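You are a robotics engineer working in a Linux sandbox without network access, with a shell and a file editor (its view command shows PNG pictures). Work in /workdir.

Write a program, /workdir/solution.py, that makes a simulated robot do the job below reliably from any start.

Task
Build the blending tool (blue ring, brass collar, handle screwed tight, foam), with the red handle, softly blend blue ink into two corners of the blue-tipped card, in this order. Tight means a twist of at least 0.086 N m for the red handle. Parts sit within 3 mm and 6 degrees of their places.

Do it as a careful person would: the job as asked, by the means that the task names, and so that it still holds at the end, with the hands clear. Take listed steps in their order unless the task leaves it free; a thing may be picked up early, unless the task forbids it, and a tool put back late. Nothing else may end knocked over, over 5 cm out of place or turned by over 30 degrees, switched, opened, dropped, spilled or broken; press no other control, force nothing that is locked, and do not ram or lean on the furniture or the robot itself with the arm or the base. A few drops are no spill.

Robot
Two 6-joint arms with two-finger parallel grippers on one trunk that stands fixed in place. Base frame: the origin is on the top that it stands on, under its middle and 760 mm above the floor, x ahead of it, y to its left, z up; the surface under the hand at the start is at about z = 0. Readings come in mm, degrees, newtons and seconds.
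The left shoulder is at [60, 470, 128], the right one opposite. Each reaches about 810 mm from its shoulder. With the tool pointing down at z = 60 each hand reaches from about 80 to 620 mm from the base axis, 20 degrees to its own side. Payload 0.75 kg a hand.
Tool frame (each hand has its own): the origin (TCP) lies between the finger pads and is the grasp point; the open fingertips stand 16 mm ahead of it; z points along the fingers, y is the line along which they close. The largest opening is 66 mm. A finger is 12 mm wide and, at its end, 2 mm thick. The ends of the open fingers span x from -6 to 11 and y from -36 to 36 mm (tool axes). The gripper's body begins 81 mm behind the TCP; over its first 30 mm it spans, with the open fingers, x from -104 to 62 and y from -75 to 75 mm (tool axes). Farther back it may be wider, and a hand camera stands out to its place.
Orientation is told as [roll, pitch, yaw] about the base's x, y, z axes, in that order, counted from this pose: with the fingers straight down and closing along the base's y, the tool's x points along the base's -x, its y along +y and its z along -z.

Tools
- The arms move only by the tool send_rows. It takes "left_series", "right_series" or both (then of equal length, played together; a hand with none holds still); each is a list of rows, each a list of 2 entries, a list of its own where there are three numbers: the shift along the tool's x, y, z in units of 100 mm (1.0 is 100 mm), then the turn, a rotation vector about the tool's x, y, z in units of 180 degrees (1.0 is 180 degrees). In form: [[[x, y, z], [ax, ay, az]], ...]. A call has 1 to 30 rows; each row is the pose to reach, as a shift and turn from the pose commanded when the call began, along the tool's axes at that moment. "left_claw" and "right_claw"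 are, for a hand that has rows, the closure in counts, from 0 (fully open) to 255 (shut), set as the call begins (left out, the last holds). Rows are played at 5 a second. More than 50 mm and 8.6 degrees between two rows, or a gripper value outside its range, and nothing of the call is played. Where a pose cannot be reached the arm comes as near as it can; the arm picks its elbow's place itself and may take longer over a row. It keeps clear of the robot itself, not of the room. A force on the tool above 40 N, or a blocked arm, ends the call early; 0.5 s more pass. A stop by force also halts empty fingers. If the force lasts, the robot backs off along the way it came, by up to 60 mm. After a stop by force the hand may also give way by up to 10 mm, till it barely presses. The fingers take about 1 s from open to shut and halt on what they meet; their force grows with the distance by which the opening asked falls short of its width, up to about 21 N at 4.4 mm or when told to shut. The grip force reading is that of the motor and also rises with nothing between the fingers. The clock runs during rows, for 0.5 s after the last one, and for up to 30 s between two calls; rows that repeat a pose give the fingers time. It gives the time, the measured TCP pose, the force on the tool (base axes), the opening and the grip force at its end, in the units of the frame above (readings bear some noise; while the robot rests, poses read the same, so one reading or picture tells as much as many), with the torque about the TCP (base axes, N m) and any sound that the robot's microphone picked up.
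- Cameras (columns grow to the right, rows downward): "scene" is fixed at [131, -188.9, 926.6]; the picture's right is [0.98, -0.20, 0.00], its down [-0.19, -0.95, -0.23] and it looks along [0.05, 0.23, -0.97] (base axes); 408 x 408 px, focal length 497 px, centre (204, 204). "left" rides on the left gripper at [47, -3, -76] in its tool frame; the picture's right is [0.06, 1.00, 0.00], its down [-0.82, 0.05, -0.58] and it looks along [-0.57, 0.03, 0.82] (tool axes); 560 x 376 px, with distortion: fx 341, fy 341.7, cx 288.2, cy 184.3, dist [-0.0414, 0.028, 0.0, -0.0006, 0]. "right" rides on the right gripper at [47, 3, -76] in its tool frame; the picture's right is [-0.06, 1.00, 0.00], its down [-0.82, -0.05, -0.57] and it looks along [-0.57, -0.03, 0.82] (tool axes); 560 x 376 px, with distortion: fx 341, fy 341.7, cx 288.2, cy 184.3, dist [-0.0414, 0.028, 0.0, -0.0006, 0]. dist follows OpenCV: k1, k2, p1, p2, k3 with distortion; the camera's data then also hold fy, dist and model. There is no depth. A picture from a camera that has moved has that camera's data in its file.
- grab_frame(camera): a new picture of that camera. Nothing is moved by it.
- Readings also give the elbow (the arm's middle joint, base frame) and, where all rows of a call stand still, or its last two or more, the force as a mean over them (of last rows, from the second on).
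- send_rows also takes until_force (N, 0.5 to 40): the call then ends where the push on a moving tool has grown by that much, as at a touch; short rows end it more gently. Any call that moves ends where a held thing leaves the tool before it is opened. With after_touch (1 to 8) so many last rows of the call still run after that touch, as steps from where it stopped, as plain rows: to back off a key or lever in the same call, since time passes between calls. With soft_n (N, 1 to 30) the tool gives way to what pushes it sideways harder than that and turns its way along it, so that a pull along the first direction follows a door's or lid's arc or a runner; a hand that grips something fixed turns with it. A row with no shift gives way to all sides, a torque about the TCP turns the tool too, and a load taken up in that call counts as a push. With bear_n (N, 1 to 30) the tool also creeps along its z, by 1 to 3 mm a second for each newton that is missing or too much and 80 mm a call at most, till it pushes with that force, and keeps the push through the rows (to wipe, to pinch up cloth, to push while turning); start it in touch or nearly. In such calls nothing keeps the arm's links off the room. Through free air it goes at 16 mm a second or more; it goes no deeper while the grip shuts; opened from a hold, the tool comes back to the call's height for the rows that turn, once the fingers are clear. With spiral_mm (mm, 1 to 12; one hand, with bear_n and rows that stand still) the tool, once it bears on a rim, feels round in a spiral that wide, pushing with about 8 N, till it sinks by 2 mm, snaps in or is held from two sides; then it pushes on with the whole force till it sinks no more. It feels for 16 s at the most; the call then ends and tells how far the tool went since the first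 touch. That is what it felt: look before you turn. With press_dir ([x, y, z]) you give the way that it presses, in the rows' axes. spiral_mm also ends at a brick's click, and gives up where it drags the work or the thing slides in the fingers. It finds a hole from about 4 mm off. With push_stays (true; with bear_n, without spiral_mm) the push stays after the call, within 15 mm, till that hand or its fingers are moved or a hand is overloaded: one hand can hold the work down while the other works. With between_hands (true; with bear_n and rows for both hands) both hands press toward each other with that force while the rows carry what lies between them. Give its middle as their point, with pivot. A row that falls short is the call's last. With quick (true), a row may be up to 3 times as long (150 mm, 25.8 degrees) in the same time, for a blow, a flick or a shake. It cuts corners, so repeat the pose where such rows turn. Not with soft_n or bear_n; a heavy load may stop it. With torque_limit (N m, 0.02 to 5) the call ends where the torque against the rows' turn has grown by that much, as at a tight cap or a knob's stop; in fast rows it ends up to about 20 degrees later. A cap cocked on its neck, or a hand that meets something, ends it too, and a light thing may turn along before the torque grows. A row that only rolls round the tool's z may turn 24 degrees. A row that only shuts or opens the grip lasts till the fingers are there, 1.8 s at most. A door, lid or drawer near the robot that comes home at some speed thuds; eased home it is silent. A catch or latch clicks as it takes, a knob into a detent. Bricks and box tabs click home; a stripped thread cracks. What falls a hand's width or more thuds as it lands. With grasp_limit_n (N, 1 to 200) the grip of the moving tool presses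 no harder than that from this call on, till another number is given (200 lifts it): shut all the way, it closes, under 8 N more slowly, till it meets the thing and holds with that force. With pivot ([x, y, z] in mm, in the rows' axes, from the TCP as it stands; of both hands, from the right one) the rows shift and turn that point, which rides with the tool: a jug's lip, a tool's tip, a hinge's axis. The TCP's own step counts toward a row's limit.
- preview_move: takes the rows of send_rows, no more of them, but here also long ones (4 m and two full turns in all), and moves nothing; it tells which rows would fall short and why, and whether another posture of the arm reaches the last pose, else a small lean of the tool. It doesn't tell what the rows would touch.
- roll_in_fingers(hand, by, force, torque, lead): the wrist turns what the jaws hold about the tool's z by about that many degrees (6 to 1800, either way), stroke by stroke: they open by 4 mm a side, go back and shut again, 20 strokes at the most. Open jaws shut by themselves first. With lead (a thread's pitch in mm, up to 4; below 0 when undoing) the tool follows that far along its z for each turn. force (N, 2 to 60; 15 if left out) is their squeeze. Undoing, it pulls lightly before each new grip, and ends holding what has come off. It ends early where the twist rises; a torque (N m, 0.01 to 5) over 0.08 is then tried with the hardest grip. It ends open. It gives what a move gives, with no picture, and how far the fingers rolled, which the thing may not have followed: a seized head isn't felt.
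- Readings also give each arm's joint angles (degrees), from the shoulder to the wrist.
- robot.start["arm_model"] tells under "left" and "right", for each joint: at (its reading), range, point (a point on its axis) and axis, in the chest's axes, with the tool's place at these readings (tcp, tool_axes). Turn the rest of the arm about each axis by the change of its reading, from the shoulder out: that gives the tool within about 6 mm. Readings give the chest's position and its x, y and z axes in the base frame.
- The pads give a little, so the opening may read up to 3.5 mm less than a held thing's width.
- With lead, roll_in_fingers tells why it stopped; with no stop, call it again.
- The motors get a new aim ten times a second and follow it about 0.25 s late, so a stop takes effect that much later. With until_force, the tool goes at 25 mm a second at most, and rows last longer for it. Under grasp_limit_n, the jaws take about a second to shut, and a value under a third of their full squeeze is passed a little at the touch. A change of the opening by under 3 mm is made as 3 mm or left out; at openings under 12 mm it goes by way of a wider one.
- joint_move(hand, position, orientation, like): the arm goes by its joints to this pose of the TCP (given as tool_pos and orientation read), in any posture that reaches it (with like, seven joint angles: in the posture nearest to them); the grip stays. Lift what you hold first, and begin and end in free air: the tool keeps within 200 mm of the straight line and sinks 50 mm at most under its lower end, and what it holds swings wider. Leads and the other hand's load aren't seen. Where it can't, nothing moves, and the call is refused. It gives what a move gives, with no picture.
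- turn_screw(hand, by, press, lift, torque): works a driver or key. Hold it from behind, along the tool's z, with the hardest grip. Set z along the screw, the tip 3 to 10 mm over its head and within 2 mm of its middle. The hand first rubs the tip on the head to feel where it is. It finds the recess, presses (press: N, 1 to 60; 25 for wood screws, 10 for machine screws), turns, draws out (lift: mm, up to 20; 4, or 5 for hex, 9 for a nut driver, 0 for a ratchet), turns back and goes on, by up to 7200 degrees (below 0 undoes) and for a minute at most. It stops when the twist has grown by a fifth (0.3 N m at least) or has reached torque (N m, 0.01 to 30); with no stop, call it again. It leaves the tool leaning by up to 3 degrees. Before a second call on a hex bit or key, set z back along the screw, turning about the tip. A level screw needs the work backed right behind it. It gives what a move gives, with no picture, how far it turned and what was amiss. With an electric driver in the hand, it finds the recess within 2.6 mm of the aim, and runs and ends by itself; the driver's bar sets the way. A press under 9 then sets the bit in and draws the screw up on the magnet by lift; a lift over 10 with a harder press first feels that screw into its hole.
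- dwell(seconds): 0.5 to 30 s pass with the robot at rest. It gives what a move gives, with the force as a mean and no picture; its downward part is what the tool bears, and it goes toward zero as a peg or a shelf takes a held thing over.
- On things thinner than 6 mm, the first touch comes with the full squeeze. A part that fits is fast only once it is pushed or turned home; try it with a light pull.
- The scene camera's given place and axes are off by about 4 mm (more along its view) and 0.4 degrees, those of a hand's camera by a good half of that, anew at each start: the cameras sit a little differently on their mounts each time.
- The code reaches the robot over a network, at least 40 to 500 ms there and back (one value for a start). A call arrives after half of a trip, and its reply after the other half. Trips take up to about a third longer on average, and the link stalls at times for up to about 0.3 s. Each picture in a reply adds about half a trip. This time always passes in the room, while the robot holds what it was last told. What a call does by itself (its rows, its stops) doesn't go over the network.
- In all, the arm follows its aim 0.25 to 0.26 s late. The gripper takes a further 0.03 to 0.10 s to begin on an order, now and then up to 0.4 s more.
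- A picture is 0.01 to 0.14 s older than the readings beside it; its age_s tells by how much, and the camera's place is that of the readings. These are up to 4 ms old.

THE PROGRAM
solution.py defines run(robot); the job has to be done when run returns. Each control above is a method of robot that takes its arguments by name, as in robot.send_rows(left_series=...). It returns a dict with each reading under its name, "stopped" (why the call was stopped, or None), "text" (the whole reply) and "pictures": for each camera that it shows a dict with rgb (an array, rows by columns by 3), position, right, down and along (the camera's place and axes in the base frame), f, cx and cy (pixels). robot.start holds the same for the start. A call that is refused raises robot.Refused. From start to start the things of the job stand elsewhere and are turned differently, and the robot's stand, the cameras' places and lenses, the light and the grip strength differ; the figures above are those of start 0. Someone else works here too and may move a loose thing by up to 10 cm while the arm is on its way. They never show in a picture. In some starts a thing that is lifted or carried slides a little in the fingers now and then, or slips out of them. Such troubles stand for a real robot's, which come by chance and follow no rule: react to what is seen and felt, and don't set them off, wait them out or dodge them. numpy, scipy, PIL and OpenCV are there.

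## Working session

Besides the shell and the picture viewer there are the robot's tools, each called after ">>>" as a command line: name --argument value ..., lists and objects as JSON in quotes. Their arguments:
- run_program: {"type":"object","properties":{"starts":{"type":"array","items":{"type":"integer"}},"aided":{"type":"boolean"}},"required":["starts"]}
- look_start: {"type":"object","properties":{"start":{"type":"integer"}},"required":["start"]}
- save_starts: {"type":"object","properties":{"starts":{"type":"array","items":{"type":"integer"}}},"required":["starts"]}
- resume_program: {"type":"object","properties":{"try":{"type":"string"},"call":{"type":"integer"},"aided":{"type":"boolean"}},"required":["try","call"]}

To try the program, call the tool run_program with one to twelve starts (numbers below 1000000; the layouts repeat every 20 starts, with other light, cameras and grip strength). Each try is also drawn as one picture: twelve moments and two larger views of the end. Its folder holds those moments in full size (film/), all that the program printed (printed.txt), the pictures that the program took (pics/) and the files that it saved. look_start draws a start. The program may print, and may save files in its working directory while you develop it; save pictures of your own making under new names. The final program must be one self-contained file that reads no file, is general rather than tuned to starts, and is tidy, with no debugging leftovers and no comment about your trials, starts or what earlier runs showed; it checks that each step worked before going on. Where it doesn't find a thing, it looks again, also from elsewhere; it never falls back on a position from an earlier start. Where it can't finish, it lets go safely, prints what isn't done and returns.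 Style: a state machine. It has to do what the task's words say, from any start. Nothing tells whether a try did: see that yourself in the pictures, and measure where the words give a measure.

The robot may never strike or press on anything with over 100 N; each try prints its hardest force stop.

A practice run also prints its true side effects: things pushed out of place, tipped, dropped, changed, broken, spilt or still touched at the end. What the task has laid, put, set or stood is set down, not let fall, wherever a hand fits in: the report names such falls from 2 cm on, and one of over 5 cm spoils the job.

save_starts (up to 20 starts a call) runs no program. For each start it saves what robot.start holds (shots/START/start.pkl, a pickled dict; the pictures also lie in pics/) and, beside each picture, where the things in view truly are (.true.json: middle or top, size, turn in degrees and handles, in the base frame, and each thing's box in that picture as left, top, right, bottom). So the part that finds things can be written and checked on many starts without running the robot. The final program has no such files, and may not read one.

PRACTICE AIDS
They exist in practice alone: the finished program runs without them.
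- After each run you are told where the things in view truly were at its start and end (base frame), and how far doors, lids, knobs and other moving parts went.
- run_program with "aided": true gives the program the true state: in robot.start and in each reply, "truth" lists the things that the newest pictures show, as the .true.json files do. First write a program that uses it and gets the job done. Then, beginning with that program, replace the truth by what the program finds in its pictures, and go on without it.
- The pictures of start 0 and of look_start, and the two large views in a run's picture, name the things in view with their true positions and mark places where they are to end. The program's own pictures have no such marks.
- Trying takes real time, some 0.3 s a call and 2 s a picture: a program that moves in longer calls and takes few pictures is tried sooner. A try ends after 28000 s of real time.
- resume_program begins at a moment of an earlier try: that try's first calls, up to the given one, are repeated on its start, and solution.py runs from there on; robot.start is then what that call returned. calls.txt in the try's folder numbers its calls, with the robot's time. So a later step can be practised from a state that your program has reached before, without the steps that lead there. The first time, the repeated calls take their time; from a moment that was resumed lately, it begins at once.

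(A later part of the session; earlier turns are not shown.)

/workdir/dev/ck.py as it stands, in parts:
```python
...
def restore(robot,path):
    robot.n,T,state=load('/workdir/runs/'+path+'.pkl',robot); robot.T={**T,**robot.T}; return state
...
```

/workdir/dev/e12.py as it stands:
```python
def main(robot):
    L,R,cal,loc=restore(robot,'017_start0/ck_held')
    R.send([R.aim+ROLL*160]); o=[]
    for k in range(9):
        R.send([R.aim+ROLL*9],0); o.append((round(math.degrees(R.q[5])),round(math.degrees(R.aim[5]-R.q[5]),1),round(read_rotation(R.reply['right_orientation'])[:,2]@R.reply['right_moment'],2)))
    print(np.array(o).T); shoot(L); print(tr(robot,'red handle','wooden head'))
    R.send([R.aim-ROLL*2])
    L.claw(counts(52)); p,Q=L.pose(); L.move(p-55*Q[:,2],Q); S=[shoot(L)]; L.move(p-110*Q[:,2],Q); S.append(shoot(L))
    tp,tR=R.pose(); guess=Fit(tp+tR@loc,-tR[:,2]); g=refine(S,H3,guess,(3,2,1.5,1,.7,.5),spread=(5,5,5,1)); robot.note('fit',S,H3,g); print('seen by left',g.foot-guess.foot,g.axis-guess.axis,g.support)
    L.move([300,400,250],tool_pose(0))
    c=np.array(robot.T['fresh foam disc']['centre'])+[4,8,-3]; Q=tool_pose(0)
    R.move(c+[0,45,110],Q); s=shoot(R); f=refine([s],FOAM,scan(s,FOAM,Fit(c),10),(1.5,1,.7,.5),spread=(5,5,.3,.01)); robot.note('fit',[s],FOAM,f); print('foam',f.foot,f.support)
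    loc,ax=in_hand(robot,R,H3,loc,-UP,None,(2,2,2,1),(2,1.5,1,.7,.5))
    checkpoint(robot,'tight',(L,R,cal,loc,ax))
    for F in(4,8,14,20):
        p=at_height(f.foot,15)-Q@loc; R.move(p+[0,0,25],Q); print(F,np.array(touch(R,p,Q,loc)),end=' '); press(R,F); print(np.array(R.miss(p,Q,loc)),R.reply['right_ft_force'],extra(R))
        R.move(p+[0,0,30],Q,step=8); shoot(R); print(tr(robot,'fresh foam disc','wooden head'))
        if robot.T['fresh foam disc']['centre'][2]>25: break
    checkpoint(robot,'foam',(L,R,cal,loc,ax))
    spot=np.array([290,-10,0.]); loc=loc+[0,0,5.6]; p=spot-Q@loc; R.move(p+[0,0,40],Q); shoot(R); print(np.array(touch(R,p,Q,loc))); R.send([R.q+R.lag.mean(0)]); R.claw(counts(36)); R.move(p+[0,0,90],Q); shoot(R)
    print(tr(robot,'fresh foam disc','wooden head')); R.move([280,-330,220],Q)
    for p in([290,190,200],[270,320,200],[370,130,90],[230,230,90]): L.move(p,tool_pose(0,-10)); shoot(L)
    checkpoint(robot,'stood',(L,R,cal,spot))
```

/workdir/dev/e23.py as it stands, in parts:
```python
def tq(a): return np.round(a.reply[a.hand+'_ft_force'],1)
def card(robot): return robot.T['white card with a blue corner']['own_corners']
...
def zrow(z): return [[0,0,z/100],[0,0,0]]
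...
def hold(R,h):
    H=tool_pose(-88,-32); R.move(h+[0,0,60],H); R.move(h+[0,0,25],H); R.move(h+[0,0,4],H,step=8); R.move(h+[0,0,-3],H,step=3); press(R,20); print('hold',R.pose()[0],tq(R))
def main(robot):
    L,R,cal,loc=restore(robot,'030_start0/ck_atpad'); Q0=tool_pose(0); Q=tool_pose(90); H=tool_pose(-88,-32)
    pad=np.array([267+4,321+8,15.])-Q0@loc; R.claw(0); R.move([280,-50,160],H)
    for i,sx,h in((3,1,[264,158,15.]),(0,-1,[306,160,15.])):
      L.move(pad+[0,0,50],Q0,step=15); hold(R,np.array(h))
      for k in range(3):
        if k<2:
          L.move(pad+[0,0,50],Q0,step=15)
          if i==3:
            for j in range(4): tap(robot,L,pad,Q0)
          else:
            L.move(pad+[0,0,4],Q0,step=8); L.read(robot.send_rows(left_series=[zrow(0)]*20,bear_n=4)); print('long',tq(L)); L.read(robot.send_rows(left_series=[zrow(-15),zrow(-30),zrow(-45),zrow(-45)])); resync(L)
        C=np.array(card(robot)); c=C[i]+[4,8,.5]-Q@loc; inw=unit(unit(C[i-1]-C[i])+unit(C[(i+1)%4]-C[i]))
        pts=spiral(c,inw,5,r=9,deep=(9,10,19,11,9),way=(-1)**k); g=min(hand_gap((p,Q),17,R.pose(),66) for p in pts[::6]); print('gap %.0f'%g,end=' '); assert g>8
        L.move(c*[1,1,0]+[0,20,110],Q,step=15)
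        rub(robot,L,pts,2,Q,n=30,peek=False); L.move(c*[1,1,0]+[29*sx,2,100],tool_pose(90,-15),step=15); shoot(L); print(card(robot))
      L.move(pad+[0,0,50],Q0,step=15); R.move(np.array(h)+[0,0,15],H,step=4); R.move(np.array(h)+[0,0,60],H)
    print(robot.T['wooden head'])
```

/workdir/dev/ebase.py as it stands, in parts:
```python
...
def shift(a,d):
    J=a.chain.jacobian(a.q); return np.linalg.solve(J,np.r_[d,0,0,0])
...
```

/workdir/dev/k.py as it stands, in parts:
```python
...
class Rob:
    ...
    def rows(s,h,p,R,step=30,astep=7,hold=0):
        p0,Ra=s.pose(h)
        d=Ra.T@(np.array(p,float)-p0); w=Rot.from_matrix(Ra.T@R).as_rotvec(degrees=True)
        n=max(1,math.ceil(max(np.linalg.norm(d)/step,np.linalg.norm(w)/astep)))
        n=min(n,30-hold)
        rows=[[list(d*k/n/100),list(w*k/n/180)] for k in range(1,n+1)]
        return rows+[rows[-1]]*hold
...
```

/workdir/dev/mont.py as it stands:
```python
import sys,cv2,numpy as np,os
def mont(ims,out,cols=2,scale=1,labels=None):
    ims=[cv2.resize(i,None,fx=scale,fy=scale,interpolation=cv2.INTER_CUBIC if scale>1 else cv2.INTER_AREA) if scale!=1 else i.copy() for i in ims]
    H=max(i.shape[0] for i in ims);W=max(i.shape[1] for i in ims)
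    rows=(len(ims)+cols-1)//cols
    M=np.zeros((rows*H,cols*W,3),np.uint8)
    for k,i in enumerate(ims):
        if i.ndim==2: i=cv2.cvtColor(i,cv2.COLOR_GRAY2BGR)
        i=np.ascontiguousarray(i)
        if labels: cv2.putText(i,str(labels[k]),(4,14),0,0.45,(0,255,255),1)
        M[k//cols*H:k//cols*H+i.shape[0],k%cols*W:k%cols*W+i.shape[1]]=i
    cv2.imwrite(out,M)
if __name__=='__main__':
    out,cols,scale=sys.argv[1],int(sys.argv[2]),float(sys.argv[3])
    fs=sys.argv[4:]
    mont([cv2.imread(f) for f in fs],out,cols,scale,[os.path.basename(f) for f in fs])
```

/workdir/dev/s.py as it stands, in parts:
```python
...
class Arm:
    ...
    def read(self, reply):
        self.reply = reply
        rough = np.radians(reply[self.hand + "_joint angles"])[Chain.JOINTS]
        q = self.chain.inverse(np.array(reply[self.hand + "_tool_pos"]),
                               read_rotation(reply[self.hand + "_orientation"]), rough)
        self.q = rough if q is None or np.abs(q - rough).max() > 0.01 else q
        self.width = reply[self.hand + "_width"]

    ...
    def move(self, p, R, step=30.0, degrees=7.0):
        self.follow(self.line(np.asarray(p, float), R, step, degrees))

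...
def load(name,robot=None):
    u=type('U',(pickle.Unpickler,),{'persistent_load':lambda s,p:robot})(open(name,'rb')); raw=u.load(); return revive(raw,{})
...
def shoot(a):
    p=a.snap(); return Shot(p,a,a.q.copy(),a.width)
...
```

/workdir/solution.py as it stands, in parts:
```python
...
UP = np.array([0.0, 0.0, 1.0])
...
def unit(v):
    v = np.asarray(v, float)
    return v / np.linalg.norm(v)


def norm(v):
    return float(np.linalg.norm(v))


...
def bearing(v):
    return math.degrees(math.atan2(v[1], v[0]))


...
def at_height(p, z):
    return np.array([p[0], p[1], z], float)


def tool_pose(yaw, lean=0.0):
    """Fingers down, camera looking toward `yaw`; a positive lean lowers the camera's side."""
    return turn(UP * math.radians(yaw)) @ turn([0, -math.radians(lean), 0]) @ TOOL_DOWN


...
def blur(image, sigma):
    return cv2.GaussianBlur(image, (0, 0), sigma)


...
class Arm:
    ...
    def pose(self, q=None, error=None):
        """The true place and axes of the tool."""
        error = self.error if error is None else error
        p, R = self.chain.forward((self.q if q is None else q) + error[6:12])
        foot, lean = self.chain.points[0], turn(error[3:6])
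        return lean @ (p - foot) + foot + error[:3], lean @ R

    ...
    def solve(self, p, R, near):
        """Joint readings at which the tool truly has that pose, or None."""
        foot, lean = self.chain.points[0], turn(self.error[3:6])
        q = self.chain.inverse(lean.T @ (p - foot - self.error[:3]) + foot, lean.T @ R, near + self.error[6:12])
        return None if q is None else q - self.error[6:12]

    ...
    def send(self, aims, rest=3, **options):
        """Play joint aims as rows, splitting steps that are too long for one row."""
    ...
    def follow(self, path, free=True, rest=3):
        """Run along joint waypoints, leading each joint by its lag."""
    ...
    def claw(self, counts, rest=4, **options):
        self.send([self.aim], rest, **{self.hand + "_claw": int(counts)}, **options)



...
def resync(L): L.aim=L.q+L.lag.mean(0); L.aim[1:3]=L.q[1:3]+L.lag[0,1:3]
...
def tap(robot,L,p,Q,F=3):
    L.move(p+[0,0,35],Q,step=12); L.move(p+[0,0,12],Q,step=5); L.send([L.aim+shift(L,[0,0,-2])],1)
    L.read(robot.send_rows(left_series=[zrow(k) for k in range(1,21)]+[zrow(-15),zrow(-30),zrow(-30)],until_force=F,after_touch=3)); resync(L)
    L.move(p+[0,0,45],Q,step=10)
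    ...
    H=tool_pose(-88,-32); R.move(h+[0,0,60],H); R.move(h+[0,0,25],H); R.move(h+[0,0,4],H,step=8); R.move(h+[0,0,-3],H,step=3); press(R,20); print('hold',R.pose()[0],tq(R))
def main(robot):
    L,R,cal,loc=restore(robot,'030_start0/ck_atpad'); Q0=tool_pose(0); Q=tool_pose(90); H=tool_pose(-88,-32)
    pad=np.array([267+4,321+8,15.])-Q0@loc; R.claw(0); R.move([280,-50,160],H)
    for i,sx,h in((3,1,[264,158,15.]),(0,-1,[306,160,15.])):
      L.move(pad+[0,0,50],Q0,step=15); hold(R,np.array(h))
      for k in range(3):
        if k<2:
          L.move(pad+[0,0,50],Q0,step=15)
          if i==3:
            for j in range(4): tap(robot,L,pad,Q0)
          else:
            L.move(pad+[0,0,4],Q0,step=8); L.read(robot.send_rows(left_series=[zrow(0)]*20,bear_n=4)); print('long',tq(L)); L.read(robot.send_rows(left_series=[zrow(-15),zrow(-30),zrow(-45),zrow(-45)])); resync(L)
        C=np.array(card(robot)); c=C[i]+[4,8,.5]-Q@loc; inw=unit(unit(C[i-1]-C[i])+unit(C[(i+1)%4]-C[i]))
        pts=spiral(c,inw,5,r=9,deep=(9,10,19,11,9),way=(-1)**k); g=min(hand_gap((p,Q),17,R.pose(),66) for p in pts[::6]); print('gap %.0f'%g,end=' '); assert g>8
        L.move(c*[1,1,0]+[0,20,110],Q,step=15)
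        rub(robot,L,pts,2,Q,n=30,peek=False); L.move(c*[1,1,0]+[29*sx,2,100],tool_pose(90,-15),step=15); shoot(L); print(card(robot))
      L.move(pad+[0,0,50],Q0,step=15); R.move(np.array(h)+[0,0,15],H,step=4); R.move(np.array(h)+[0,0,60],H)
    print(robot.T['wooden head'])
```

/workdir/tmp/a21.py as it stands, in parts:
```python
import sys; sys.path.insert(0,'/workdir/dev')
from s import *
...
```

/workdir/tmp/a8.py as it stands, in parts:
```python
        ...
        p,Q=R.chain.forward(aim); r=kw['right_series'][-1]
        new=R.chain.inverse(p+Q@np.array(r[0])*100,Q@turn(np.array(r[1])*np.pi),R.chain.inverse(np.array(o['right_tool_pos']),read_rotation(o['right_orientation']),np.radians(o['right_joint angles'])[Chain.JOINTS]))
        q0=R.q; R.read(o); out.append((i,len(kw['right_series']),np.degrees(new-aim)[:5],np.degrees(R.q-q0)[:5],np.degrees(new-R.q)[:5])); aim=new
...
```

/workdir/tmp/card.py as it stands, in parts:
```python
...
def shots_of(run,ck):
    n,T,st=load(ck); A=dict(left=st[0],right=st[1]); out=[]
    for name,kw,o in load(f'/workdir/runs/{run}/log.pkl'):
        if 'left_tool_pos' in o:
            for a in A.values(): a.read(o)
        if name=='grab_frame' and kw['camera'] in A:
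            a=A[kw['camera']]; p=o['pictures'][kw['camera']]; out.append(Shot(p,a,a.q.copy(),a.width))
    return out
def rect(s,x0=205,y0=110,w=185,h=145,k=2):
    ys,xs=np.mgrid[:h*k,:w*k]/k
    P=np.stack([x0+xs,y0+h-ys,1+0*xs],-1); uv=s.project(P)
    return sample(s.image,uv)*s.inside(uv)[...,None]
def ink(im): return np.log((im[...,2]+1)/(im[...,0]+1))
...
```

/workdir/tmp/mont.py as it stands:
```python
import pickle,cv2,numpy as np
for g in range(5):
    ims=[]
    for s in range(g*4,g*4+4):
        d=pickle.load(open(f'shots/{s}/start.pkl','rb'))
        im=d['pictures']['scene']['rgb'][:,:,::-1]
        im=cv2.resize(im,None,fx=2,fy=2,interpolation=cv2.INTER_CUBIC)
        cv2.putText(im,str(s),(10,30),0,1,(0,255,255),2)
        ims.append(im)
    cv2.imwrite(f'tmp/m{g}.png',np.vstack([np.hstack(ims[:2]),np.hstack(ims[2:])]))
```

View /workdir/tmp/b.png

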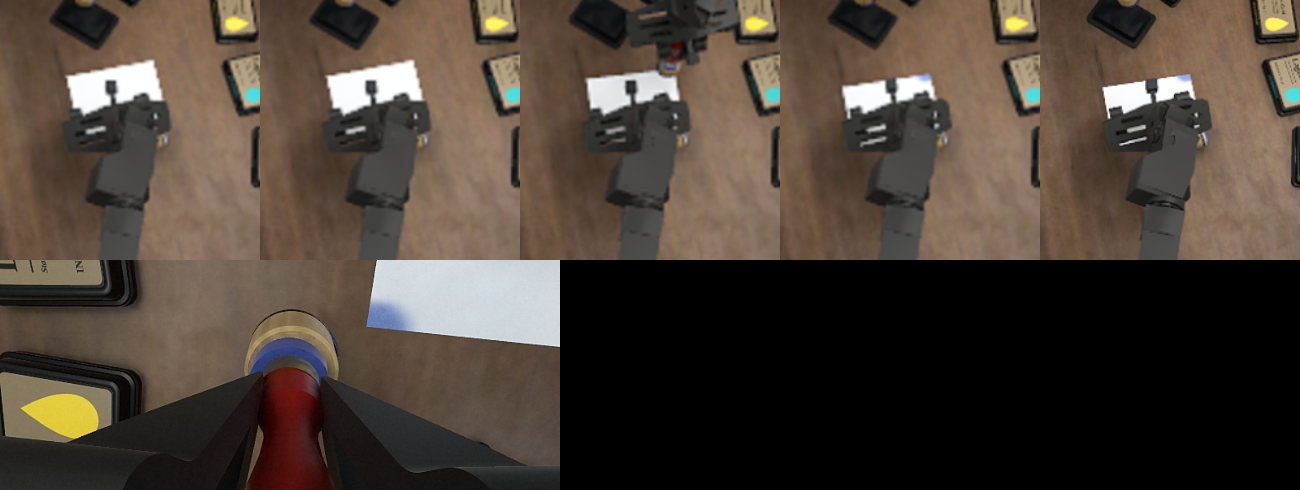

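```bash
cd /workdir && python - <<'E'
import sys; sys.path.insert(0,'/workdir/dev')
from s import *
for i,(name,kw,o) in enumerate(load('runs/034_start0/log.pkl')):
    if 10<i<16: print(i,[k for k in kw if 'series' not in k],o['right_ft_force'],o['stopped'],o['right_tool_pos'])
s=open('dev/e23.py').read()
s=s.replace("L.move(pad+[0,0,50],Q0,step=15); hold(R,np.array(h))","L.move(pad+[0,0,50],Q0,step=15)")
s=s.replace("if k<2:","if k<1:").replace("for j in range(4): tap","for j in range(2): tap").replace("[zrow(0)]*20,bear_n=4","[zrow(0)]*8,bear_n=3")
s=s.replace("        C=np.array(card","        if k==0: hold(R,np.array(h))\n        C=np.array(card").replace("5,r=9,deep=(9,10,19,11,9)","4,r=11,deep=(10,12,22,16,10)").replace("shoot(L); print(card(robot))","shoot(L); print(card(robot),tq(R))")
s=s.replace("[264,158,15.]","[264,154,15.]").replace("[306,160,15.]","[308,156,15.]").replace("assert g>8","assert g>3")
open('dev/e24.py','w').write(s)
E
cat src/*.py dev/ck.py dev/ebase.py dev/e24.py > solution.py
```

```text
11 [] [1.1, 5.8, 21.5] None [261.0, 146.8, 14.4]
12 [] [0.5, 4.6, 22.3] None [261.0, 146.8, 14.4]
13 ['until_force', 'after_touch'] [2.3, 6.6, 1.8] None [261.5, 147.1, 15.0]
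14 [] [3.1, 6.0, 1.3] None [261.4, 147.0, 14.8]
15 [] [2.5, 5.9, 0.7] None [261.4, 146.9, 14.6]
```

>>> resume_program --try "030_start0" --call 404 --aided true

```text
start 0: the program ran to its end; ended at 895 s after 111 calls; force stops 0; side effects: none; picture: runs/035_start0/film.png
truly, at the start (base frame, mm): wooden head middle [345.0, -118.0, 22.0], turned -4.0 degrees; blue ring middle [258.0, -61.0, 4.0], turned 131.0 degrees; brass collar middle [419.0, -17.0, 4.0], turned -79.0 degrees; fresh foam disc middle [260.0, -131.0, 12.0], turned -83.0 degrees; red handle middle [184.0, -60.0, 9.0], turned 156.0 degrees; white card with a blue corner middle [289.0, 177.0, 1.0], its own corners [[220.0, 231.0, 0.0], [219.0, 123.0, 0.0], [359.0, 122.0, 0.0], [359.0, 230.0, 0.0]], 100% lying open; blue foam pad middle [342.0, 99.0, 19.0], turned -84.0 degrees; blending tool for blue ink middle [303.0, 94.0, 13.0], turned -84.0 degrees; black ink pad lid middle [504.0, 35.0, 12.0], turned -106.0 degrees; black ink pad middle [504.0, 35.0, 8.0], turned -106.0 degrees; teal ink pad lid middle [500.0, 160.0, 12.0], turned -87.0 degrees; rubber stamp middle [505.0, -100.0, 12.0], turned -76.0 degrees; teal ink pad middle [500.0, 160.0, 8.0], turned -87.0 degrees; heat tool switch middle [355.0, -386.0, 55.0], turned to -12.0 degrees (shut -12.0, open 12.0); blending parts board middle [238.0, -161.0, 9.0], turned 97.0 degrees; craft heat tool middle [296.0, -385.0, 25.0], turned -90.0 degrees
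truly, at the end (base frame, mm): wooden head middle [294.0, 322.0, 122.0], turned 86.0 degrees; blue ring middle [293.0, 321.0, 121.0], turned 110.0 degrees; brass collar middle [285.0, 321.0, 121.0], turned -87.0 degrees; fresh foam disc middle [319.0, 321.0, 125.0], turned -91.0 degrees; red handle middle [253.0, 322.0, 123.0], turned -98.0 degrees; white card with a blue corner middle [297.0, 185.0, 5.0], its own corners [[244.0, 255.0, 0.0], [216.0, 151.0, 0.0], [351.0, 115.0, 0.0], [372.0, 220.0, 2.0]], 100% lying open; blending tool for blue ink middle [303.0, 94.0, 13.0], turned -84.0 degrees; blue foam pad middle [342.0, 99.0, 19.0], turned -84.0 degrees; blue ink pad middle [266.0, 322.0, 8.0], turned -44.0 degrees; blue ink pad lid middle [343.0, 385.0, 7.0], turned -49.0 degrees; teal ink pad lid middle [500.0, 160.0, 12.0], turned -87.0 degrees; teal ink pad middle [500.0, 160.0, 8.0], turned -87.0 degrees; black ink pad lid middle [504.0, 35.0, 12.0], turned -106.0 degrees; black ink pad middle [504.0, 35.0, 8.0], turned -106.0 degrees; yellow ink pad lid middle [504.0, 282.0, 12.0], turned -97.0 degrees; yellow ink pad middle [504.0, 282.0, 8.0], turned -97.0 degrees
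truly, parts that move: heat tool switch turns from -12 (shut) to 12 (open) degrees: -12 at the start, -12 to -12 on the way, -12 at the end; rubber roller turns from 0 (shut) to 360 (open) degrees: 1.8 at the start, 1.8 to 1.8 on the way, 1.8 at the end
hold [264.99 152.74  15.09] [-3.7 -6.4 19.8]
gap 27 0.1 7.5, 0.0 6.9, [-11.5   8.    8. ] [ 9.  -0.1  6.9] [  7.1 -10.5   8.8] [[220.0, 232.0, 0.0], [220.0, 124.0, 0.0], [359.0, 123.0, 1.0], [359.0, 231.0, 2.0]] [-3.7 -6.4 19.8]
gap 25 2.1 4.4, -1.3 4.0, -2.2 7.3, -2.3 5.9, [ 9.4 -9.   6.5] [0.5 1.4 3.4] [-7.7  4.8  0.3] [[220.0, 232.0, 0.0], [220.0, 124.0, 0.0], [359.0, 123.0, 1.0], [359.0, 231.0, 3.0]] [-3.7 -6.4 19.8]
gap 27 1.2 4.0, -2.8 3.7, -6.9 3.8, -10.9 3.9, [-11.4  14.3   8.1] [10.  -5.4  8. ] [  5.8 -12.2   9. ] [[223.0, 233.0, 1.0], [219.0, 125.0, 0.0], [359.0, 121.0, 0.0], [357.0, 229.0, 4.0]] [-3.7 -6.4 19.8]
long [-0.4 -0.7  3.7]
hold [308.1  155.06  15.13] [ 0.5  3.2 19.9]
gap 17 0.8 5.1, -2.7 4.8, -6.1 4.6, -9.3 5.1, [ 1.7 -3.4  1.7] [-7.4 15.8 12. ] [14.3 -6.8  7.4] [[220.0, 229.0, 1.0], [218.0, 121.0, 0.0], [358.0, 119.0, 0.0], [354.0, 226.0, 4.0]] [ 0.5  3.2 19.9]
gap 17 1.5 4.6, -2.5 5.1, -5.9 4.4, -9.5 4.1, [0.4 0.3 3. ] [-10.4  10.6   8.7] [  4.3 -13.8   8.1] [[228.0, 240.0, 0.0], [216.0, 132.0, 0.0], [354.0, 117.0, 0.0], [361.0, 224.0, 4.0]] [ 0.5  3.2 19.9]
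gap 16 2.3 4.1, -0.8 4.1, -4.1 3.3, -8.2 3.9, [ 1.2 -2.9  3.2] [-8.  14.4 12.1] [11.5 -6.6  7.4] [[242.0, 254.0, 1.0], [214.0, 150.0, 0.0], [349.0, 114.0, 0.0], [372.0, 219.0, 4.0]] [ 0.5  3.2 19.9]
{'name': 'wooden head', 'centre': [294.0, 322.0, 122.0], 'size': [31.0, 31.0, 43.0], 'yaw': 86.0, 'tilt': 87, 'foot_top_z': [99.0, 144.0]}
```

```bash
cd /workdir
python - <<'E'
import cv2,glob,numpy as np
f=sorted(glob.glob('/workdir/runs/035_start0/pics/*_left.png'))[-6:]
ims=[cv2.imread(x)[:220,80:480] for x in f]
g=cv2.imread('/workdir/runs/035_start0/film.png')[600:,:1200]
cv2.imwrite('/workdir/tmp/b.png',np.vstack([np.hstack(ims[:3]),np.hstack(ims[3:]),g]))
E
```

```text
(no output)
```

View /workdir/tmp/b.png

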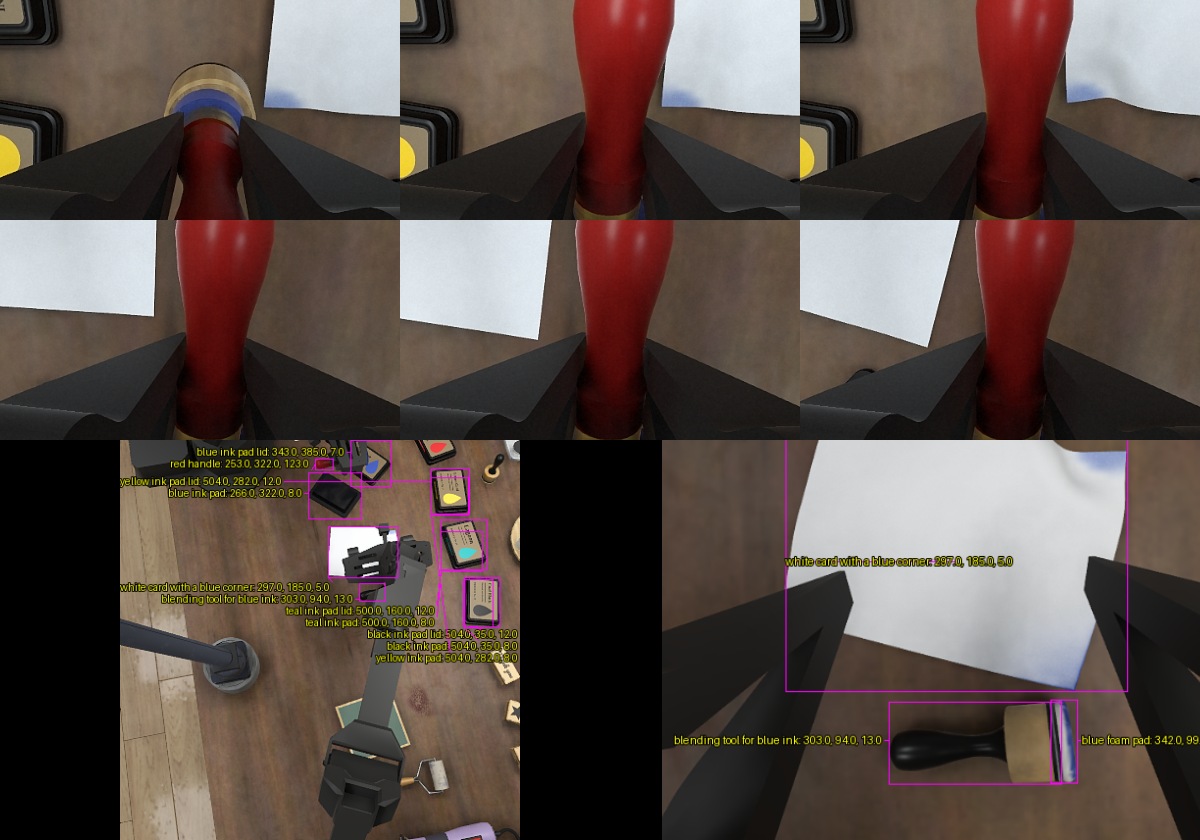

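```bash
cd /workdir
python - <<'E'
s=open('dev/e24.py').read(); s=s[:s.index('def main')]
s+='''
def land(robot,L,p,Q,F):
    L.move(p+[0,0,22],Q,step=15); L.move(p+[0,0,4],Q,step=6)
    for k in range(4):
        z=L.pose()[0][2]; L.read(robot.send_rows(left_series=[zrow(0)]*4,bear_n=F)); print(round(L.pose()[0][2]-p[2],1),tq(L)[2],end=', ')
        if z-L.pose()[0][2]<.7 and k: break
def up(robot,L): L.read(robot.send_rows(left_series=[zrow(-15),zrow(-25),zrow(-35),zrow(-35)])); resync(L)
def stroke(robot,L,p,d,Q,F):
    land(robot,L,p,Q,F); n=int(norm(d)/4)
    L.read(robot.send_rows(left_series=[[(Q.T@d*k/n/100).tolist(),[0,0,0]] for k in range(1,n+1)],bear_n=F)); print('end',L.pose()[0]-p,tq(L),card(robot)[3],robot.T['wooden head']['tilt']); up(robot,L)
def main(robot):
    L,R,cal,loc=restore(robot,'030_start0/ck_atpad'); Q0=tool_pose(0); Q=tool_pose(90); H=tool_pose(-88,-32)
    pad=np.array([267+4,321+8,15.])-Q0@loc; R.claw(0); R.move([280,-50,160],H)
    L.move(pad+[0,0,50],Q0,step=15)
    for j in range(3): tap(robot,L,pad,Q0)
    o=-Q@loc+[0,0,.5]; L.move([250,260,110],Q,step=15)
    land(robot,L,o+[245,215,0],Q,2); up(robot,L); print()
    land(robot,L,o+[282,215,0],Q,1); up(robot,L); print()
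    L.move([330,260,110],Q,step=15); h=np.array([260,138,15.]); hold(R,h)
    stroke(robot,L,o+[320,222,0],np.array([56.,0,0]),Q,2)
    for k in range(3): stroke(robot,L,o+[330,190,0],np.array([44.,0,0]),Q,1)
    L.move([330,330,120],Q,step=15); R.move(h+[0,0,15],H,step=4); R.move(h+[0,0,60],H); R.move([290,150,130],tool_pose(-88,-32)); shoot(R); R.move([290,90,130],tool_pose(90,10)); shoot(R); print(card(robot))
'''
open('dev/e25.py','w').write(s)
E
cat src/*.py dev/ck.py dev/ebase.py dev/e25.py > solution.py
cat > tmp/card5.py <<'E'
import sys; sys.path.insert(0,'/workdir/tmp')
from card import *
S=shots_of(sys.argv[1],'/workdir/runs/020_start0/ck_stood.pkl'); rows=[]
for i in map(int,sys.argv[2:]):
    r=rect(S[i],205,110,180,145,2); w=r[...,2]>140; d=blur(ink(r)*w,1.5)/(blur(w*1.,1.5)+1e-6); d-=np.percentile(d[w],25)
    h=cv2.applyColorMap(np.clip(d*600,0,255).astype(np.uint8),cv2.COLORMAP_JET); h[~w]=0; rows.append(np.hstack([r[...,::-1].astype(np.uint8),h]))
cv2.imwrite('/workdir/tmp/b.png',np.vstack(rows))
E
```

```text
(no output)
```

>>> resume_program --try "030_start0" --call 404 --aided true

```text
start 0: the program ran to its end; ended at 776 s after 76 calls; force stops 0; side effects: kit collar is still touched; picture: runs/036_start0/film.png
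truly, at the start (base frame, mm): wooden head middle [345.0, -118.0, 22.0], turned -4.0 degrees; blue ring middle [258.0, -61.0, 4.0], turned 131.0 degrees; brass collar middle [419.0, -17.0, 4.0], turned -79.0 degrees; fresh foam disc middle [260.0, -131.0, 12.0], turned -83.0 degrees; red handle middle [184.0, -60.0, 9.0], turned 156.0 degrees; white card with a blue corner middle [289.0, 177.0, 1.0], its own corners [[220.0, 231.0, 0.0], [219.0, 123.0, 0.0], [359.0, 122.0, 0.0], [359.0, 230.0, 0.0]], 100% lying open; blue foam pad middle [342.0, 99.0, 19.0], turned -84.0 degrees; blending tool for blue ink middle [303.0, 94.0, 13.0], turned -84.0 degrees; black ink pad lid middle [504.0, 35.0, 12.0], turned -106.0 degrees; black ink pad middle [504.0, 35.0, 8.0], turned -106.0 degrees; teal ink pad lid middle [500.0, 160.0, 12.0], turned -87.0 degrees; rubber stamp middle [505.0, -100.0, 12.0], turned -76.0 degrees; teal ink pad middle [500.0, 160.0, 8.0], turned -87.0 degrees; heat tool switch middle [355.0, -386.0, 55.0], turned to -12.0 degrees (shut -12.0, open 12.0); blending parts board middle [238.0, -161.0, 9.0], turned 97.0 degrees; craft heat tool middle [296.0, -385.0, 25.0], turned -90.0 degrees
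truly, at the end (base frame, mm): wooden head middle [325.0, 320.0, 92.0], turned -177.0 degrees; blue ring middle [326.0, 321.0, 94.0], turned -39.0 degrees; brass collar middle [326.0, 322.0, 102.0], turned 108.0 degrees; fresh foam disc middle [322.0, 319.0, 68.0], turned 17.0 degrees; red handle middle [326.0, 328.0, 133.0], turned -47.0 degrees; white card with a blue corner middle [298.0, 180.0, 1.0], its own corners [[244.0, 250.0, 0.0], [216.0, 146.0, 0.0], [352.0, 110.0, 0.0], [379.0, 215.0, 0.0]], 100% lying open; blending tool for blue ink middle [303.0, 94.0, 13.0], turned -84.0 degrees; blue foam pad middle [342.0, 99.0, 19.0], turned -84.0 degrees; blue ink pad lid middle [343.0, 385.0, 7.0], turned -49.0 degrees; blue ink pad middle [265.0, 322.0, 8.0], turned -44.0 degrees; yellow ink pad lid middle [504.0, 282.0, 12.0], turned -97.0 degrees; yellow ink pad middle [504.0, 282.0, 8.0], turned -97.0 degrees; red ink pad lid middle [500.0, 405.0, 12.0], turned -79.0 degrees; red ink pad middle [500.0, 405.0, 8.0], turned -79.0 degrees; blank white card middle [275.0, 525.0, 1.0], its own corners [[203.0, 575.0, 0.0], [208.0, 467.0, 0.0], [348.0, 475.0, 0.0], [342.0, 583.0, 0.0]], 100% lying open; black ink pad lid middle [504.0, 35.0, 12.0], turned -106.0 degrees
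truly, parts that move: heat tool switch turns from -12 (shut) to 12 (open) degrees: -12 at the start, -12 to -12 on the way, -12 at the end; rubber roller turns from 0 (shut) to 360 (open) degrees: 1.8 at the start, 1.8 to 1.8 on the way, 1.8 at the end
0.3 4.9, -0.1 7.5, 
3.4 3.1, 2.1 3.8, 1.1 4.1, 0.3 5.5, 
hold [260.97 136.69  14.83] [ 2.4  9.4 22.5]
0.7 4.4, 0.0 8.8, 0.1 4.9, end [49.59 -3.77  2.41] [-9.8  4.2  3.4] [380.0, 217.0, 0.0] 11
6.6 4.0, 5.0 3.7, 3.7 5.3, 3.0 4.0, end [38.97 -0.3   2.42] [-10.8   5.8   4.2] [380.0, 217.0, 0.0] 12
6.6 4.1, 4.6 3.0, 3.7 4.2, 2.6 5.7, end [38.79 -0.58  2.21] [-9.2  5.8  4.1] [380.0, 217.0, 0.0] 11
6.4 3.5, 5.3 3.5, 4.1 4.2, 2.3 7.0, end [39.06 -0.6   2.21] [-10.4   5.9   3.8] [379.0, 218.0, 0.0] 10
[[244.0, 250.0, 0.0], [216.0, 146.0, 0.0], [352.0, 110.0, 0.0], [379.0, 215.0, 0.0]]
```

```bash
cd /workdir && python tmp/card5.py 036_start0 -1
```

```text
(no output)
```

View /workdir/tmp/b.png

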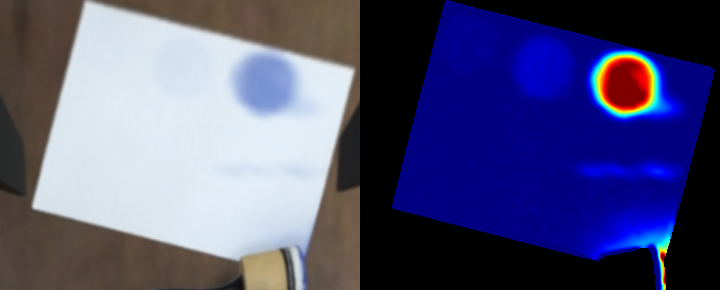

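```bash
cd /workdir
cat runs/028_start0/solution.py | sed -n '/^def tq/,$p'; cat runs/028_start0/printed.txt | cut -c1-170; python - <<'E'
import sys; sys.path.insert(0,'/workdir/dev')
from s import *
n,T,(L,R,cal,loc)=load('runs/030_start0/ck_atpad.pkl'); print(np.degrees(L.lag))
for i,(name,kw,o) in enumerate(load('runs/036_start0/log.pkl')):
    if 'left_tool_pos' in o and (5<i<10 or 18<i<34):
        L.read(o); T={t['name']:t for t in o.get('truth',[])}
        print(i,[k for k in kw if 'series' not in k],L.pose()[0]+L.pose()[1]@loc,np.array(o['left_ft_force']),np.array(T['white card with a blue corner']['own_corners'])[[0,3],:2].ravel(),T['wooden head']['tilt'],o['time_s'])
E
```

```text
def tq(a): return np.round(a.reply[a.hand+'_ft_force'],1)
def card(robot): return robot.T['white card with a blue corner']['own_corners']
def probe(L,p,Q,z0=10,step=1.5):
    L.move(p+[0,0,z0+22],Q); L.move(p+[0,0,z0+3],Q,step=6); out=[]; z=L.pose()[0][2]; stuck=0
    for k in range(14):
        L.send([L.aim+shift(L,[0,0,-step])],1); now=L.pose()[0][2]; out.append((now-p[2],tq(L)[2]))
        stuck=stuck+1 if z-now<.45*step else 0; z=now
        if stuck==2: break
    print(np.array(out).T); L.move(at_height(p,z+12),Q); return out[-2][0]+p[2]
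def swoop(L,c,out,z,Q,slope=.09,land=22,lift=0):
    at=lambda s:at_height(c-s*out,z+lift+slope*(s-land))
    L.move(at(44)+[0,0,8],Q); L.move(at(36)+[0,0,1],Q,step=4); e0=L.pose()[0]-at(36)-[0,0,1]
    q=L.q; path=[]
    for s in np.arange(32,-17,-4): q=L.solve(at(s),Q,q); path.append(q)
    L.follow(path,free=lift>0,rest=0); print('start err',e0,'end',L.pose()[0]-at(-16),'z',round(L.pose()[0][2]-z,2),tq(L))
    L.move(at(-16)+[0,0,14],Q)
def main(robot):
    L,R,cal,loc=restore(robot,'027_start0/ck_hold'); Q=tool_pose(90)
    c=np.array([359+4,230+8,0.5])-Q@loc
    z=probe(L,c+[22,14,0],Q)+.4; print('contact',z)
    for deg in (45,15,75):
        swoop(L,c,heading(deg),z,Q,lift=8)
        swoop(L,c,heading(deg),z,Q); L.move([385,255,85],Q); shoot(L)
    for deg in (45,25,65):
        swoop(L,c,heading(deg),z,Q); L.move([385,255,85],Q); shoot(L)
    print(card(robot))
[[11.17 10.06  9.06  7.87  6.96  4.74  3.84  1.23  0.44 -0.07 -0.27]
 [ 3.4   3.3   4.2   3.7   4.2   3.7   3.6   4.4   3.7   6.7  11.6 ]]
contact 28.121584617599858
start err [ 0.9  -0.4   0.57] end [-2.92 -0.95 -0.7 ] z 3.88 [-6.5  4.9  1.7]
start err [-2.73 -1.16  1.5 ] end [ -9.59 -18.71   5.46] z 2.04 [-17.9  -7.   11.4]
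start err [ 0.56 -0.84 -0.37] end [-0.73 -2.01 -0.02] z 4.56 [-8.1  5.7  1.5]
start err [ 0.03 -2.09  1.45] end [-1.44 -4.76  2.9 ] z -0.52 [-7.6  2.4  6.5]
start err [ 0.24 -0.1  -0.93] end [-0.46 -0.38  0.74] z 5.32 [ 7.3 -6.8 -3. ]
start err [ 0.92 -0.21 -0.03] end [ -6.62 -12.68   5.04] z 1.62 [  0.5 -14.4   2.8]
start err [-0.63 -2.32  3.16] end [ 0.94 -7.24  5.71] z 2.29 [-8.8  1.1  9.3]
start err [ 1.12 -0.8   1.  ] end [-3.2  -5.43  4.52] z 1.1 [-10.8   1.8   7.8]
start err [-0.92 -0.57  0.35] end [ 0.02 -5.01  6.52] z 3.1 [ 5.9 -8.3  2.4]
[[215.0, 226.0, 0.0], [235.0, 119.0, 0.0], [372.0, 144.0, 0.0], [353.0, 251.0, 0.0]]
[[ 0.05 -0.67 -0.72 -0.27 -0.24  0.25]
 [ 0.15  0.91  0.01  0.15  0.48  0.24]]
6 [] [271.69 327.24  26.29] [0.7 0.9 4. ] [220. 231. 359. 230.] 1 647.9
7 ['until_force', 'after_touch'] [266.52 330.55  59.71] [ 2.8 -0.5 -7.2] [220. 231. 359. 230.] 2 651.9
8 [] [270.98 329.3   60.27] [ 7.1 -6.1  1.4] [220. 231. 359. 230.] 1 653.3
9 [] [269.73 328.33  49.31] [-0.6  0.8  4.5] [220. 231. 359. 230.] 1 654.7
19 [] [250.49 256.45  53.18] [-3.9  5.5 -1. ] [220. 231. 359. 230.] 0 676.7
20 [] [243.96 215.25  22.81] [-3.4  7.  -0.7] [220. 231. 359. 230.] 0 678.7
21 [] [242.97 215.9    2.99] [-0.9 -0.5  4.1] [220. 231. 359. 230.] 0 680.6
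22 ['bear_n'] [243.32 215.83   0.79] [ 0.2 -1.   4.9] [220. 231. 359. 230.] 0 682.0
23 ['bear_n'] [243.52 215.74   0.39] [-0.1  0.3  7.5] [220. 231. 359. 230.] 0 683.4
24 [] [238.66 221.17  22.11] [ 1.7  0.2 -6.3] [218. 234. 358. 232.] 2 684.7
25 [] [281.1  212.87  23.69] [-4.5  5.9 -0.8] [218. 234. 358. 232.] 1 686.5
26 [] [281.33 214.25   5.34] [-0.3 -0.6  4.1] [218. 234. 358. 232.] 1 688.5
27 ['bear_n'] [281.55 214.37   3.94] [-0.2  0.5  3.1] [218. 234. 358. 232.] 1 689.8
28 ['bear_n'] [281.98 214.29   2.64] [ 0.9 -0.3  3.8] [218. 234. 358. 232.] 1 691.2
29 ['bear_n'] [281.79 214.3    1.64] [ 0.  -1.4  4.1] [218. 234. 358. 232.] 1 692.6
30 ['bear_n'] [282.01 214.31   0.84] [ 0.4 -0.9  5.5] [218. 234. 358. 232.] 1 693.9
31 [] [277.17 219.73  20.57] [ 0.   0.3 -7.4] [216. 236. 355. 235.] 2 695.3
32 [] [327.96 258.31  52.85] [ 0.8 -0.4 -7.3] [216. 236. 355. 235.] 0 697.5
33 [] [328.56 258.2   53.85] [ 0.8 -2.1 -6. ] [216. 236. 355. 235.] 0 700.0
```

```bash
cd /workdir && cat > tmp/a24.py <<'E'
import numpy as np,cv2,math
np.set_printoptions(precision=2,suppress=True,linewidth=200)
ys,xs=np.mgrid[:60,:60]+.5; D=np.hypot(xs,ys); rng=np.random.default_rng(0); ims=[]
def spot(k,far,pw,sp):
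    u,v=(k*0.7548777+.5)%1,(k*0.5698403+.5)%1
    d=-5+(far+5)*u**pw; return np.array([1,1])*d*.7071+np.array([1,-1])*.7071*(2*v-1)*(5+sp*max(d,0))
for far,pw,sp in((26,1,.6),(28,1.3,.7),(28,1.6,.7),(30,2,.7)):
  row=[]
  for N in(12,18,30):
    F=sum(1/(1+np.exp((np.hypot(xs-c[0],ys-c[1])-15.4)/1.0)) for c in [spot(k,far,pw,sp)+rng.normal(0,1,2) for k in range(N)]); F=F/F.max()
    g=np.hypot(*np.gradient(F)); print(far,pw,N,np.array([F[abs(D-d)<1].mean() for d in(2,6,10,15,20,25,30,35,40,45)]),'grad %.3f'%g.max())
    row.append(np.uint8(np.stack([255-40*F,255-110*F,255-130*F],-1)))
  ims.append(np.vstack(row))
cv2.imwrite('/workdir/tmp/b.png',cv2.resize(np.hstack(ims),None,fx=2,fy=2))
E
python tmp/a24.py
python - <<'E'
s=open('dev/e22.py').read(); s=s[:s.index('def rub')]
s+='''
def probe(L,p,Q,step=1.5):
    L.move(p+[0,0,25],Q); L.move(p+[0,0,5],Q,step=6); out=[]; z=L.pose()[0][2]; stuck=0
    for k in range(14):
        L.send([L.aim+shift(L,[0,0,-step])],1); now=L.pose()[0][2]; out.append((now-p[2],tq(L)[2]))
        stuck=stuck+1 if z-now<.45*step else 0; z=now
        if stuck==2: break
    print(np.array(out).T); L.move(at_height(p,z+12),Q,step=4); return out[-2][0]+p[2]
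def spot(k):
    u,v=(k*0.7548777+.5)%1,(k*0.5698403+.5)%1
    d=-5+33*u**1.3; return d,(2*v-1)*(5+.7*max(d,0))
def brush(L,spots,Q,d):
    q=L.q; path=[]; last=L.pose()[0]
    for k,p in enumerate(spots):
        u=Q[:,1]*(-1)**k; a=p-7*u+[0,0,7]; n=max(2,math.ceil(norm(a-last)/12))
        for x in [last+(a-last)*j/n for j in range(1,n+1)]+[p+s*u+z*UP for s,z in((-6,3),(-4,-d),(0,-d),(4,-d),(6,3),(7,7))]:
            q=L.solve(x,Q,q); path.append(q)
        last=x
        if k%2: L.follow(path,free=False,rest=1); path=[]; q=L.q
def main(robot):
    L,R,cal,loc=restore(robot,'030_start0/ck_atpad'); Q0=tool_pose(0)
    pad=np.array([267+4,321+8,15.])-Q0@loc
    for i,taps,d in((3,2,1.5),(0,1,3)):
        C=np.array(card(robot)); Q=tool_pose(bearing(C[i]-L.shoulder)); o=np.array([4,8,.5])-Q@loc
        L.move(at_height(C[i]+o,110),Q,step=15); z=probe(L,C[i]+o,Q); L.move(at_height(C[i]+o,110),Q,step=15); print(card(robot))
        for j in range(taps): L.move(pad+[0,0,50],Q0,step=15); tap(robot,L,pad,Q0)
        for k in range(4):
            C=np.array(card(robot)); c=at_height(C[i]+o,z); inw=unit(unit(C[i-1]-C[i])+unit(C[(i+1)%4]-C[i]))
            S=[c+a*inw+b*np.cross(UP,inw) for a,b in map(spot,range(6*k,6*k+6))]
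            L.move(S[0]+[0,0,50],Q,step=15); L.move(S[0]+[0,0,15],Q,step=10); brush(L,S,Q,d)
            side=np.sign(inw@Q[:,1]); L.move(at_height(c+20*inw-55*side*Q[:,1],130),Q,step=15); shoot(L); print(np.array(card(robot))[:,:2].ravel(),robot.T['wooden head']['tilt'])
    L.move([330,330,120],Q0,step=15); R.claw(0); R.move([290,90,130],tool_pose(90,10)); shoot(R)
'''
open('dev/e26.py','w').write(s)
E
cat src/*.py dev/ck.py dev/ebase.py dev/e26.py > solution.py
```

```text
26 1 12 [0.84 0.93 0.91 0.72 0.5  0.31 0.16 0.07 0.   0.  ] grad 0.089
26 1 18 [0.85 0.92 0.94 0.74 0.54 0.35 0.18 0.08 0.02 0.  ] grad 0.075
26 1 30 [0.8  0.9  0.93 0.75 0.55 0.34 0.19 0.08 0.02 0.  ] grad 0.070
28 1.3 12 [0.83 0.92 0.92 0.64 0.41 0.27 0.16 0.07 0.   0.  ] grad 0.091
28 1.3 18 [0.92 0.96 0.94 0.66 0.44 0.26 0.12 0.06 0.01 0.  ] grad 0.090
28 1.3 30 [0.9  0.94 0.92 0.69 0.45 0.29 0.16 0.09 0.03 0.  ] grad 0.067
28 1.6 12 [0.85 0.95 0.89 0.59 0.36 0.21 0.13 0.04 0.   0.  ] grad 0.095
28 1.6 18 [0.92 0.98 0.88 0.57 0.38 0.19 0.12 0.04 0.01 0.  ] grad 0.087
28 1.6 30 [0.88 0.96 0.9  0.63 0.42 0.24 0.14 0.05 0.01 0.  ] grad 0.072
30 2 12 [0.9  0.97 0.85 0.52 0.31 0.18 0.1  0.01 0.   0.  ] grad 0.093
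30 2 18 [0.91 0.98 0.85 0.54 0.31 0.16 0.11 0.03 0.01 0.  ] grad 0.082
30 2 30 [0.89 0.95 0.91 0.52 0.34 0.19 0.13 0.06 0.02 0.  ] grad 0.100
```

>>> resume_program --try "030_start0" --call 404 --aided true

```text
start 0: the program ran to its end; ended at 867 s after 100 calls; force stops 0; side effects: kit collar is still touched; picture: runs/037_start0/film.png
truly, at the start (base frame, mm): wooden head middle [345.0, -118.0, 22.0], turned -4.0 degrees; blue ring middle [258.0, -61.0, 4.0], turned 131.0 degrees; brass collar middle [419.0, -17.0, 4.0], turned -79.0 degrees; fresh foam disc middle [260.0, -131.0, 12.0], turned -83.0 degrees; red handle middle [184.0, -60.0, 9.0], turned 156.0 degrees; white card with a blue corner middle [289.0, 177.0, 1.0], its own corners [[220.0, 231.0, 0.0], [219.0, 123.0, 0.0], [359.0, 122.0, 0.0], [359.0, 230.0, 0.0]], 100% lying open; blue foam pad middle [342.0, 99.0, 19.0], turned -84.0 degrees; blending tool for blue ink middle [303.0, 94.0, 13.0], turned -84.0 degrees; black ink pad lid middle [504.0, 35.0, 12.0], turned -106.0 degrees; black ink pad middle [504.0, 35.0, 8.0], turned -106.0 degrees; teal ink pad lid middle [500.0, 160.0, 12.0], turned -87.0 degrees; rubber stamp middle [505.0, -100.0, 12.0], turned -76.0 degrees; teal ink pad middle [500.0, 160.0, 8.0], turned -87.0 degrees; heat tool switch middle [355.0, -386.0, 55.0], turned to -12.0 degrees (shut -12.0, open 12.0); blending parts board middle [238.0, -161.0, 9.0], turned 97.0 degrees; craft heat tool middle [296.0, -385.0, 25.0], turned -90.0 degrees
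truly, at the end (base frame, mm): wooden head middle [326.0, 322.0, 88.0], turned 80.0 degrees; blue ring middle [326.0, 322.0, 89.0], turned -141.0 degrees; brass collar middle [326.0, 322.0, 97.0], turned 6.0 degrees; fresh foam disc middle [329.0, 325.0, 63.0], turned -86.0 degrees; red handle middle [327.0, 322.0, 130.0], turned -144.0 degrees; white card with a blue corner middle [306.0, 174.0, 1.0], its own corners [[236.0, 229.0, 0.0], [236.0, 121.0, 0.0], [375.0, 120.0, 0.0], [376.0, 228.0, 0.0]], 100% lying open; blending tool for blue ink middle [303.0, 94.0, 13.0], turned -84.0 degrees; blue ink pad lid middle [343.0, 385.0, 7.0], turned -49.0 degrees; blue ink pad middle [266.0, 322.0, 8.0], turned -44.0 degrees; blue foam pad middle [342.0, 99.0, 19.0], turned -84.0 degrees; yellow ink pad lid middle [504.0, 282.0, 12.0], turned -97.0 degrees; yellow ink pad middle [504.0, 282.0, 8.0], turned -97.0 degrees; red ink pad lid middle [500.0, 405.0, 12.0], turned -79.0 degrees; red ink pad middle [500.0, 405.0, 8.0], turned -79.0 degrees; blank white card middle [275.0, 525.0, 1.0], its own corners [[203.0, 575.0, 0.0], [208.0, 467.0, 0.0], [348.0, 475.0, 0.0], [342.0, 583.0, 0.0]], 100% lying open; black ink pad lid middle [504.0, 35.0, 12.0], turned -106.0 degrees
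truly, parts that move: heat tool switch turns from -12 (shut) to 12 (open) degrees: -12 at the start, -12 to -12 on the way, -12 at the end; rubber roller turns from 0 (shut) to 360 (open) degrees: 1.8 at the start, 1.8 to 1.8 on the way, 1.8 at the end; embosser die slides from 0 (shut) to 8 (open) mm: -0 at the start, -0 to -0 on the way, -0 at the end
[[ 2.89  2.59  1.69  0.69  0.1  -0.31]
 [ 1.3   3.4   3.6   4.3   6.9  11.2 ]]
[[220.0, 231.0, 0.0], [219.0, 123.0, 0.0], [359.0, 122.0, 0.0], [359.0, 230.0, 0.0]]
[221. 234. 224. 126. 363. 130. 361. 238.] 2
[221. 235. 224. 127. 363. 131. 360. 239.] 1
[218. 234. 221. 127. 360. 130. 357. 238.] 1
[224. 240. 230. 132. 369. 139. 364. 247.] 1
[[ 4.81  2.91  1.91  0.11 -0.2  -0.2 ]
 [ 4.3   4.3   5.5   5.4  11.9  16.5 ]]
[[224.0, 239.0, 0.0], [230.0, 132.0, 0.0], [369.0, 139.0, 0.0], [364.0, 247.0, 0.0]]
[231. 242. 231. 134. 371. 136. 370. 244.] 1
[227. 237. 231. 129. 370. 133. 367. 241.] 1
[234. 235. 234. 127. 373. 127. 373. 235.] 1
[236. 229. 236. 121. 375. 120. 376. 228.] 2
```

```bash
cd /workdir && python tmp/card5.py 037_start0 -1
```

```text
(no output)
```

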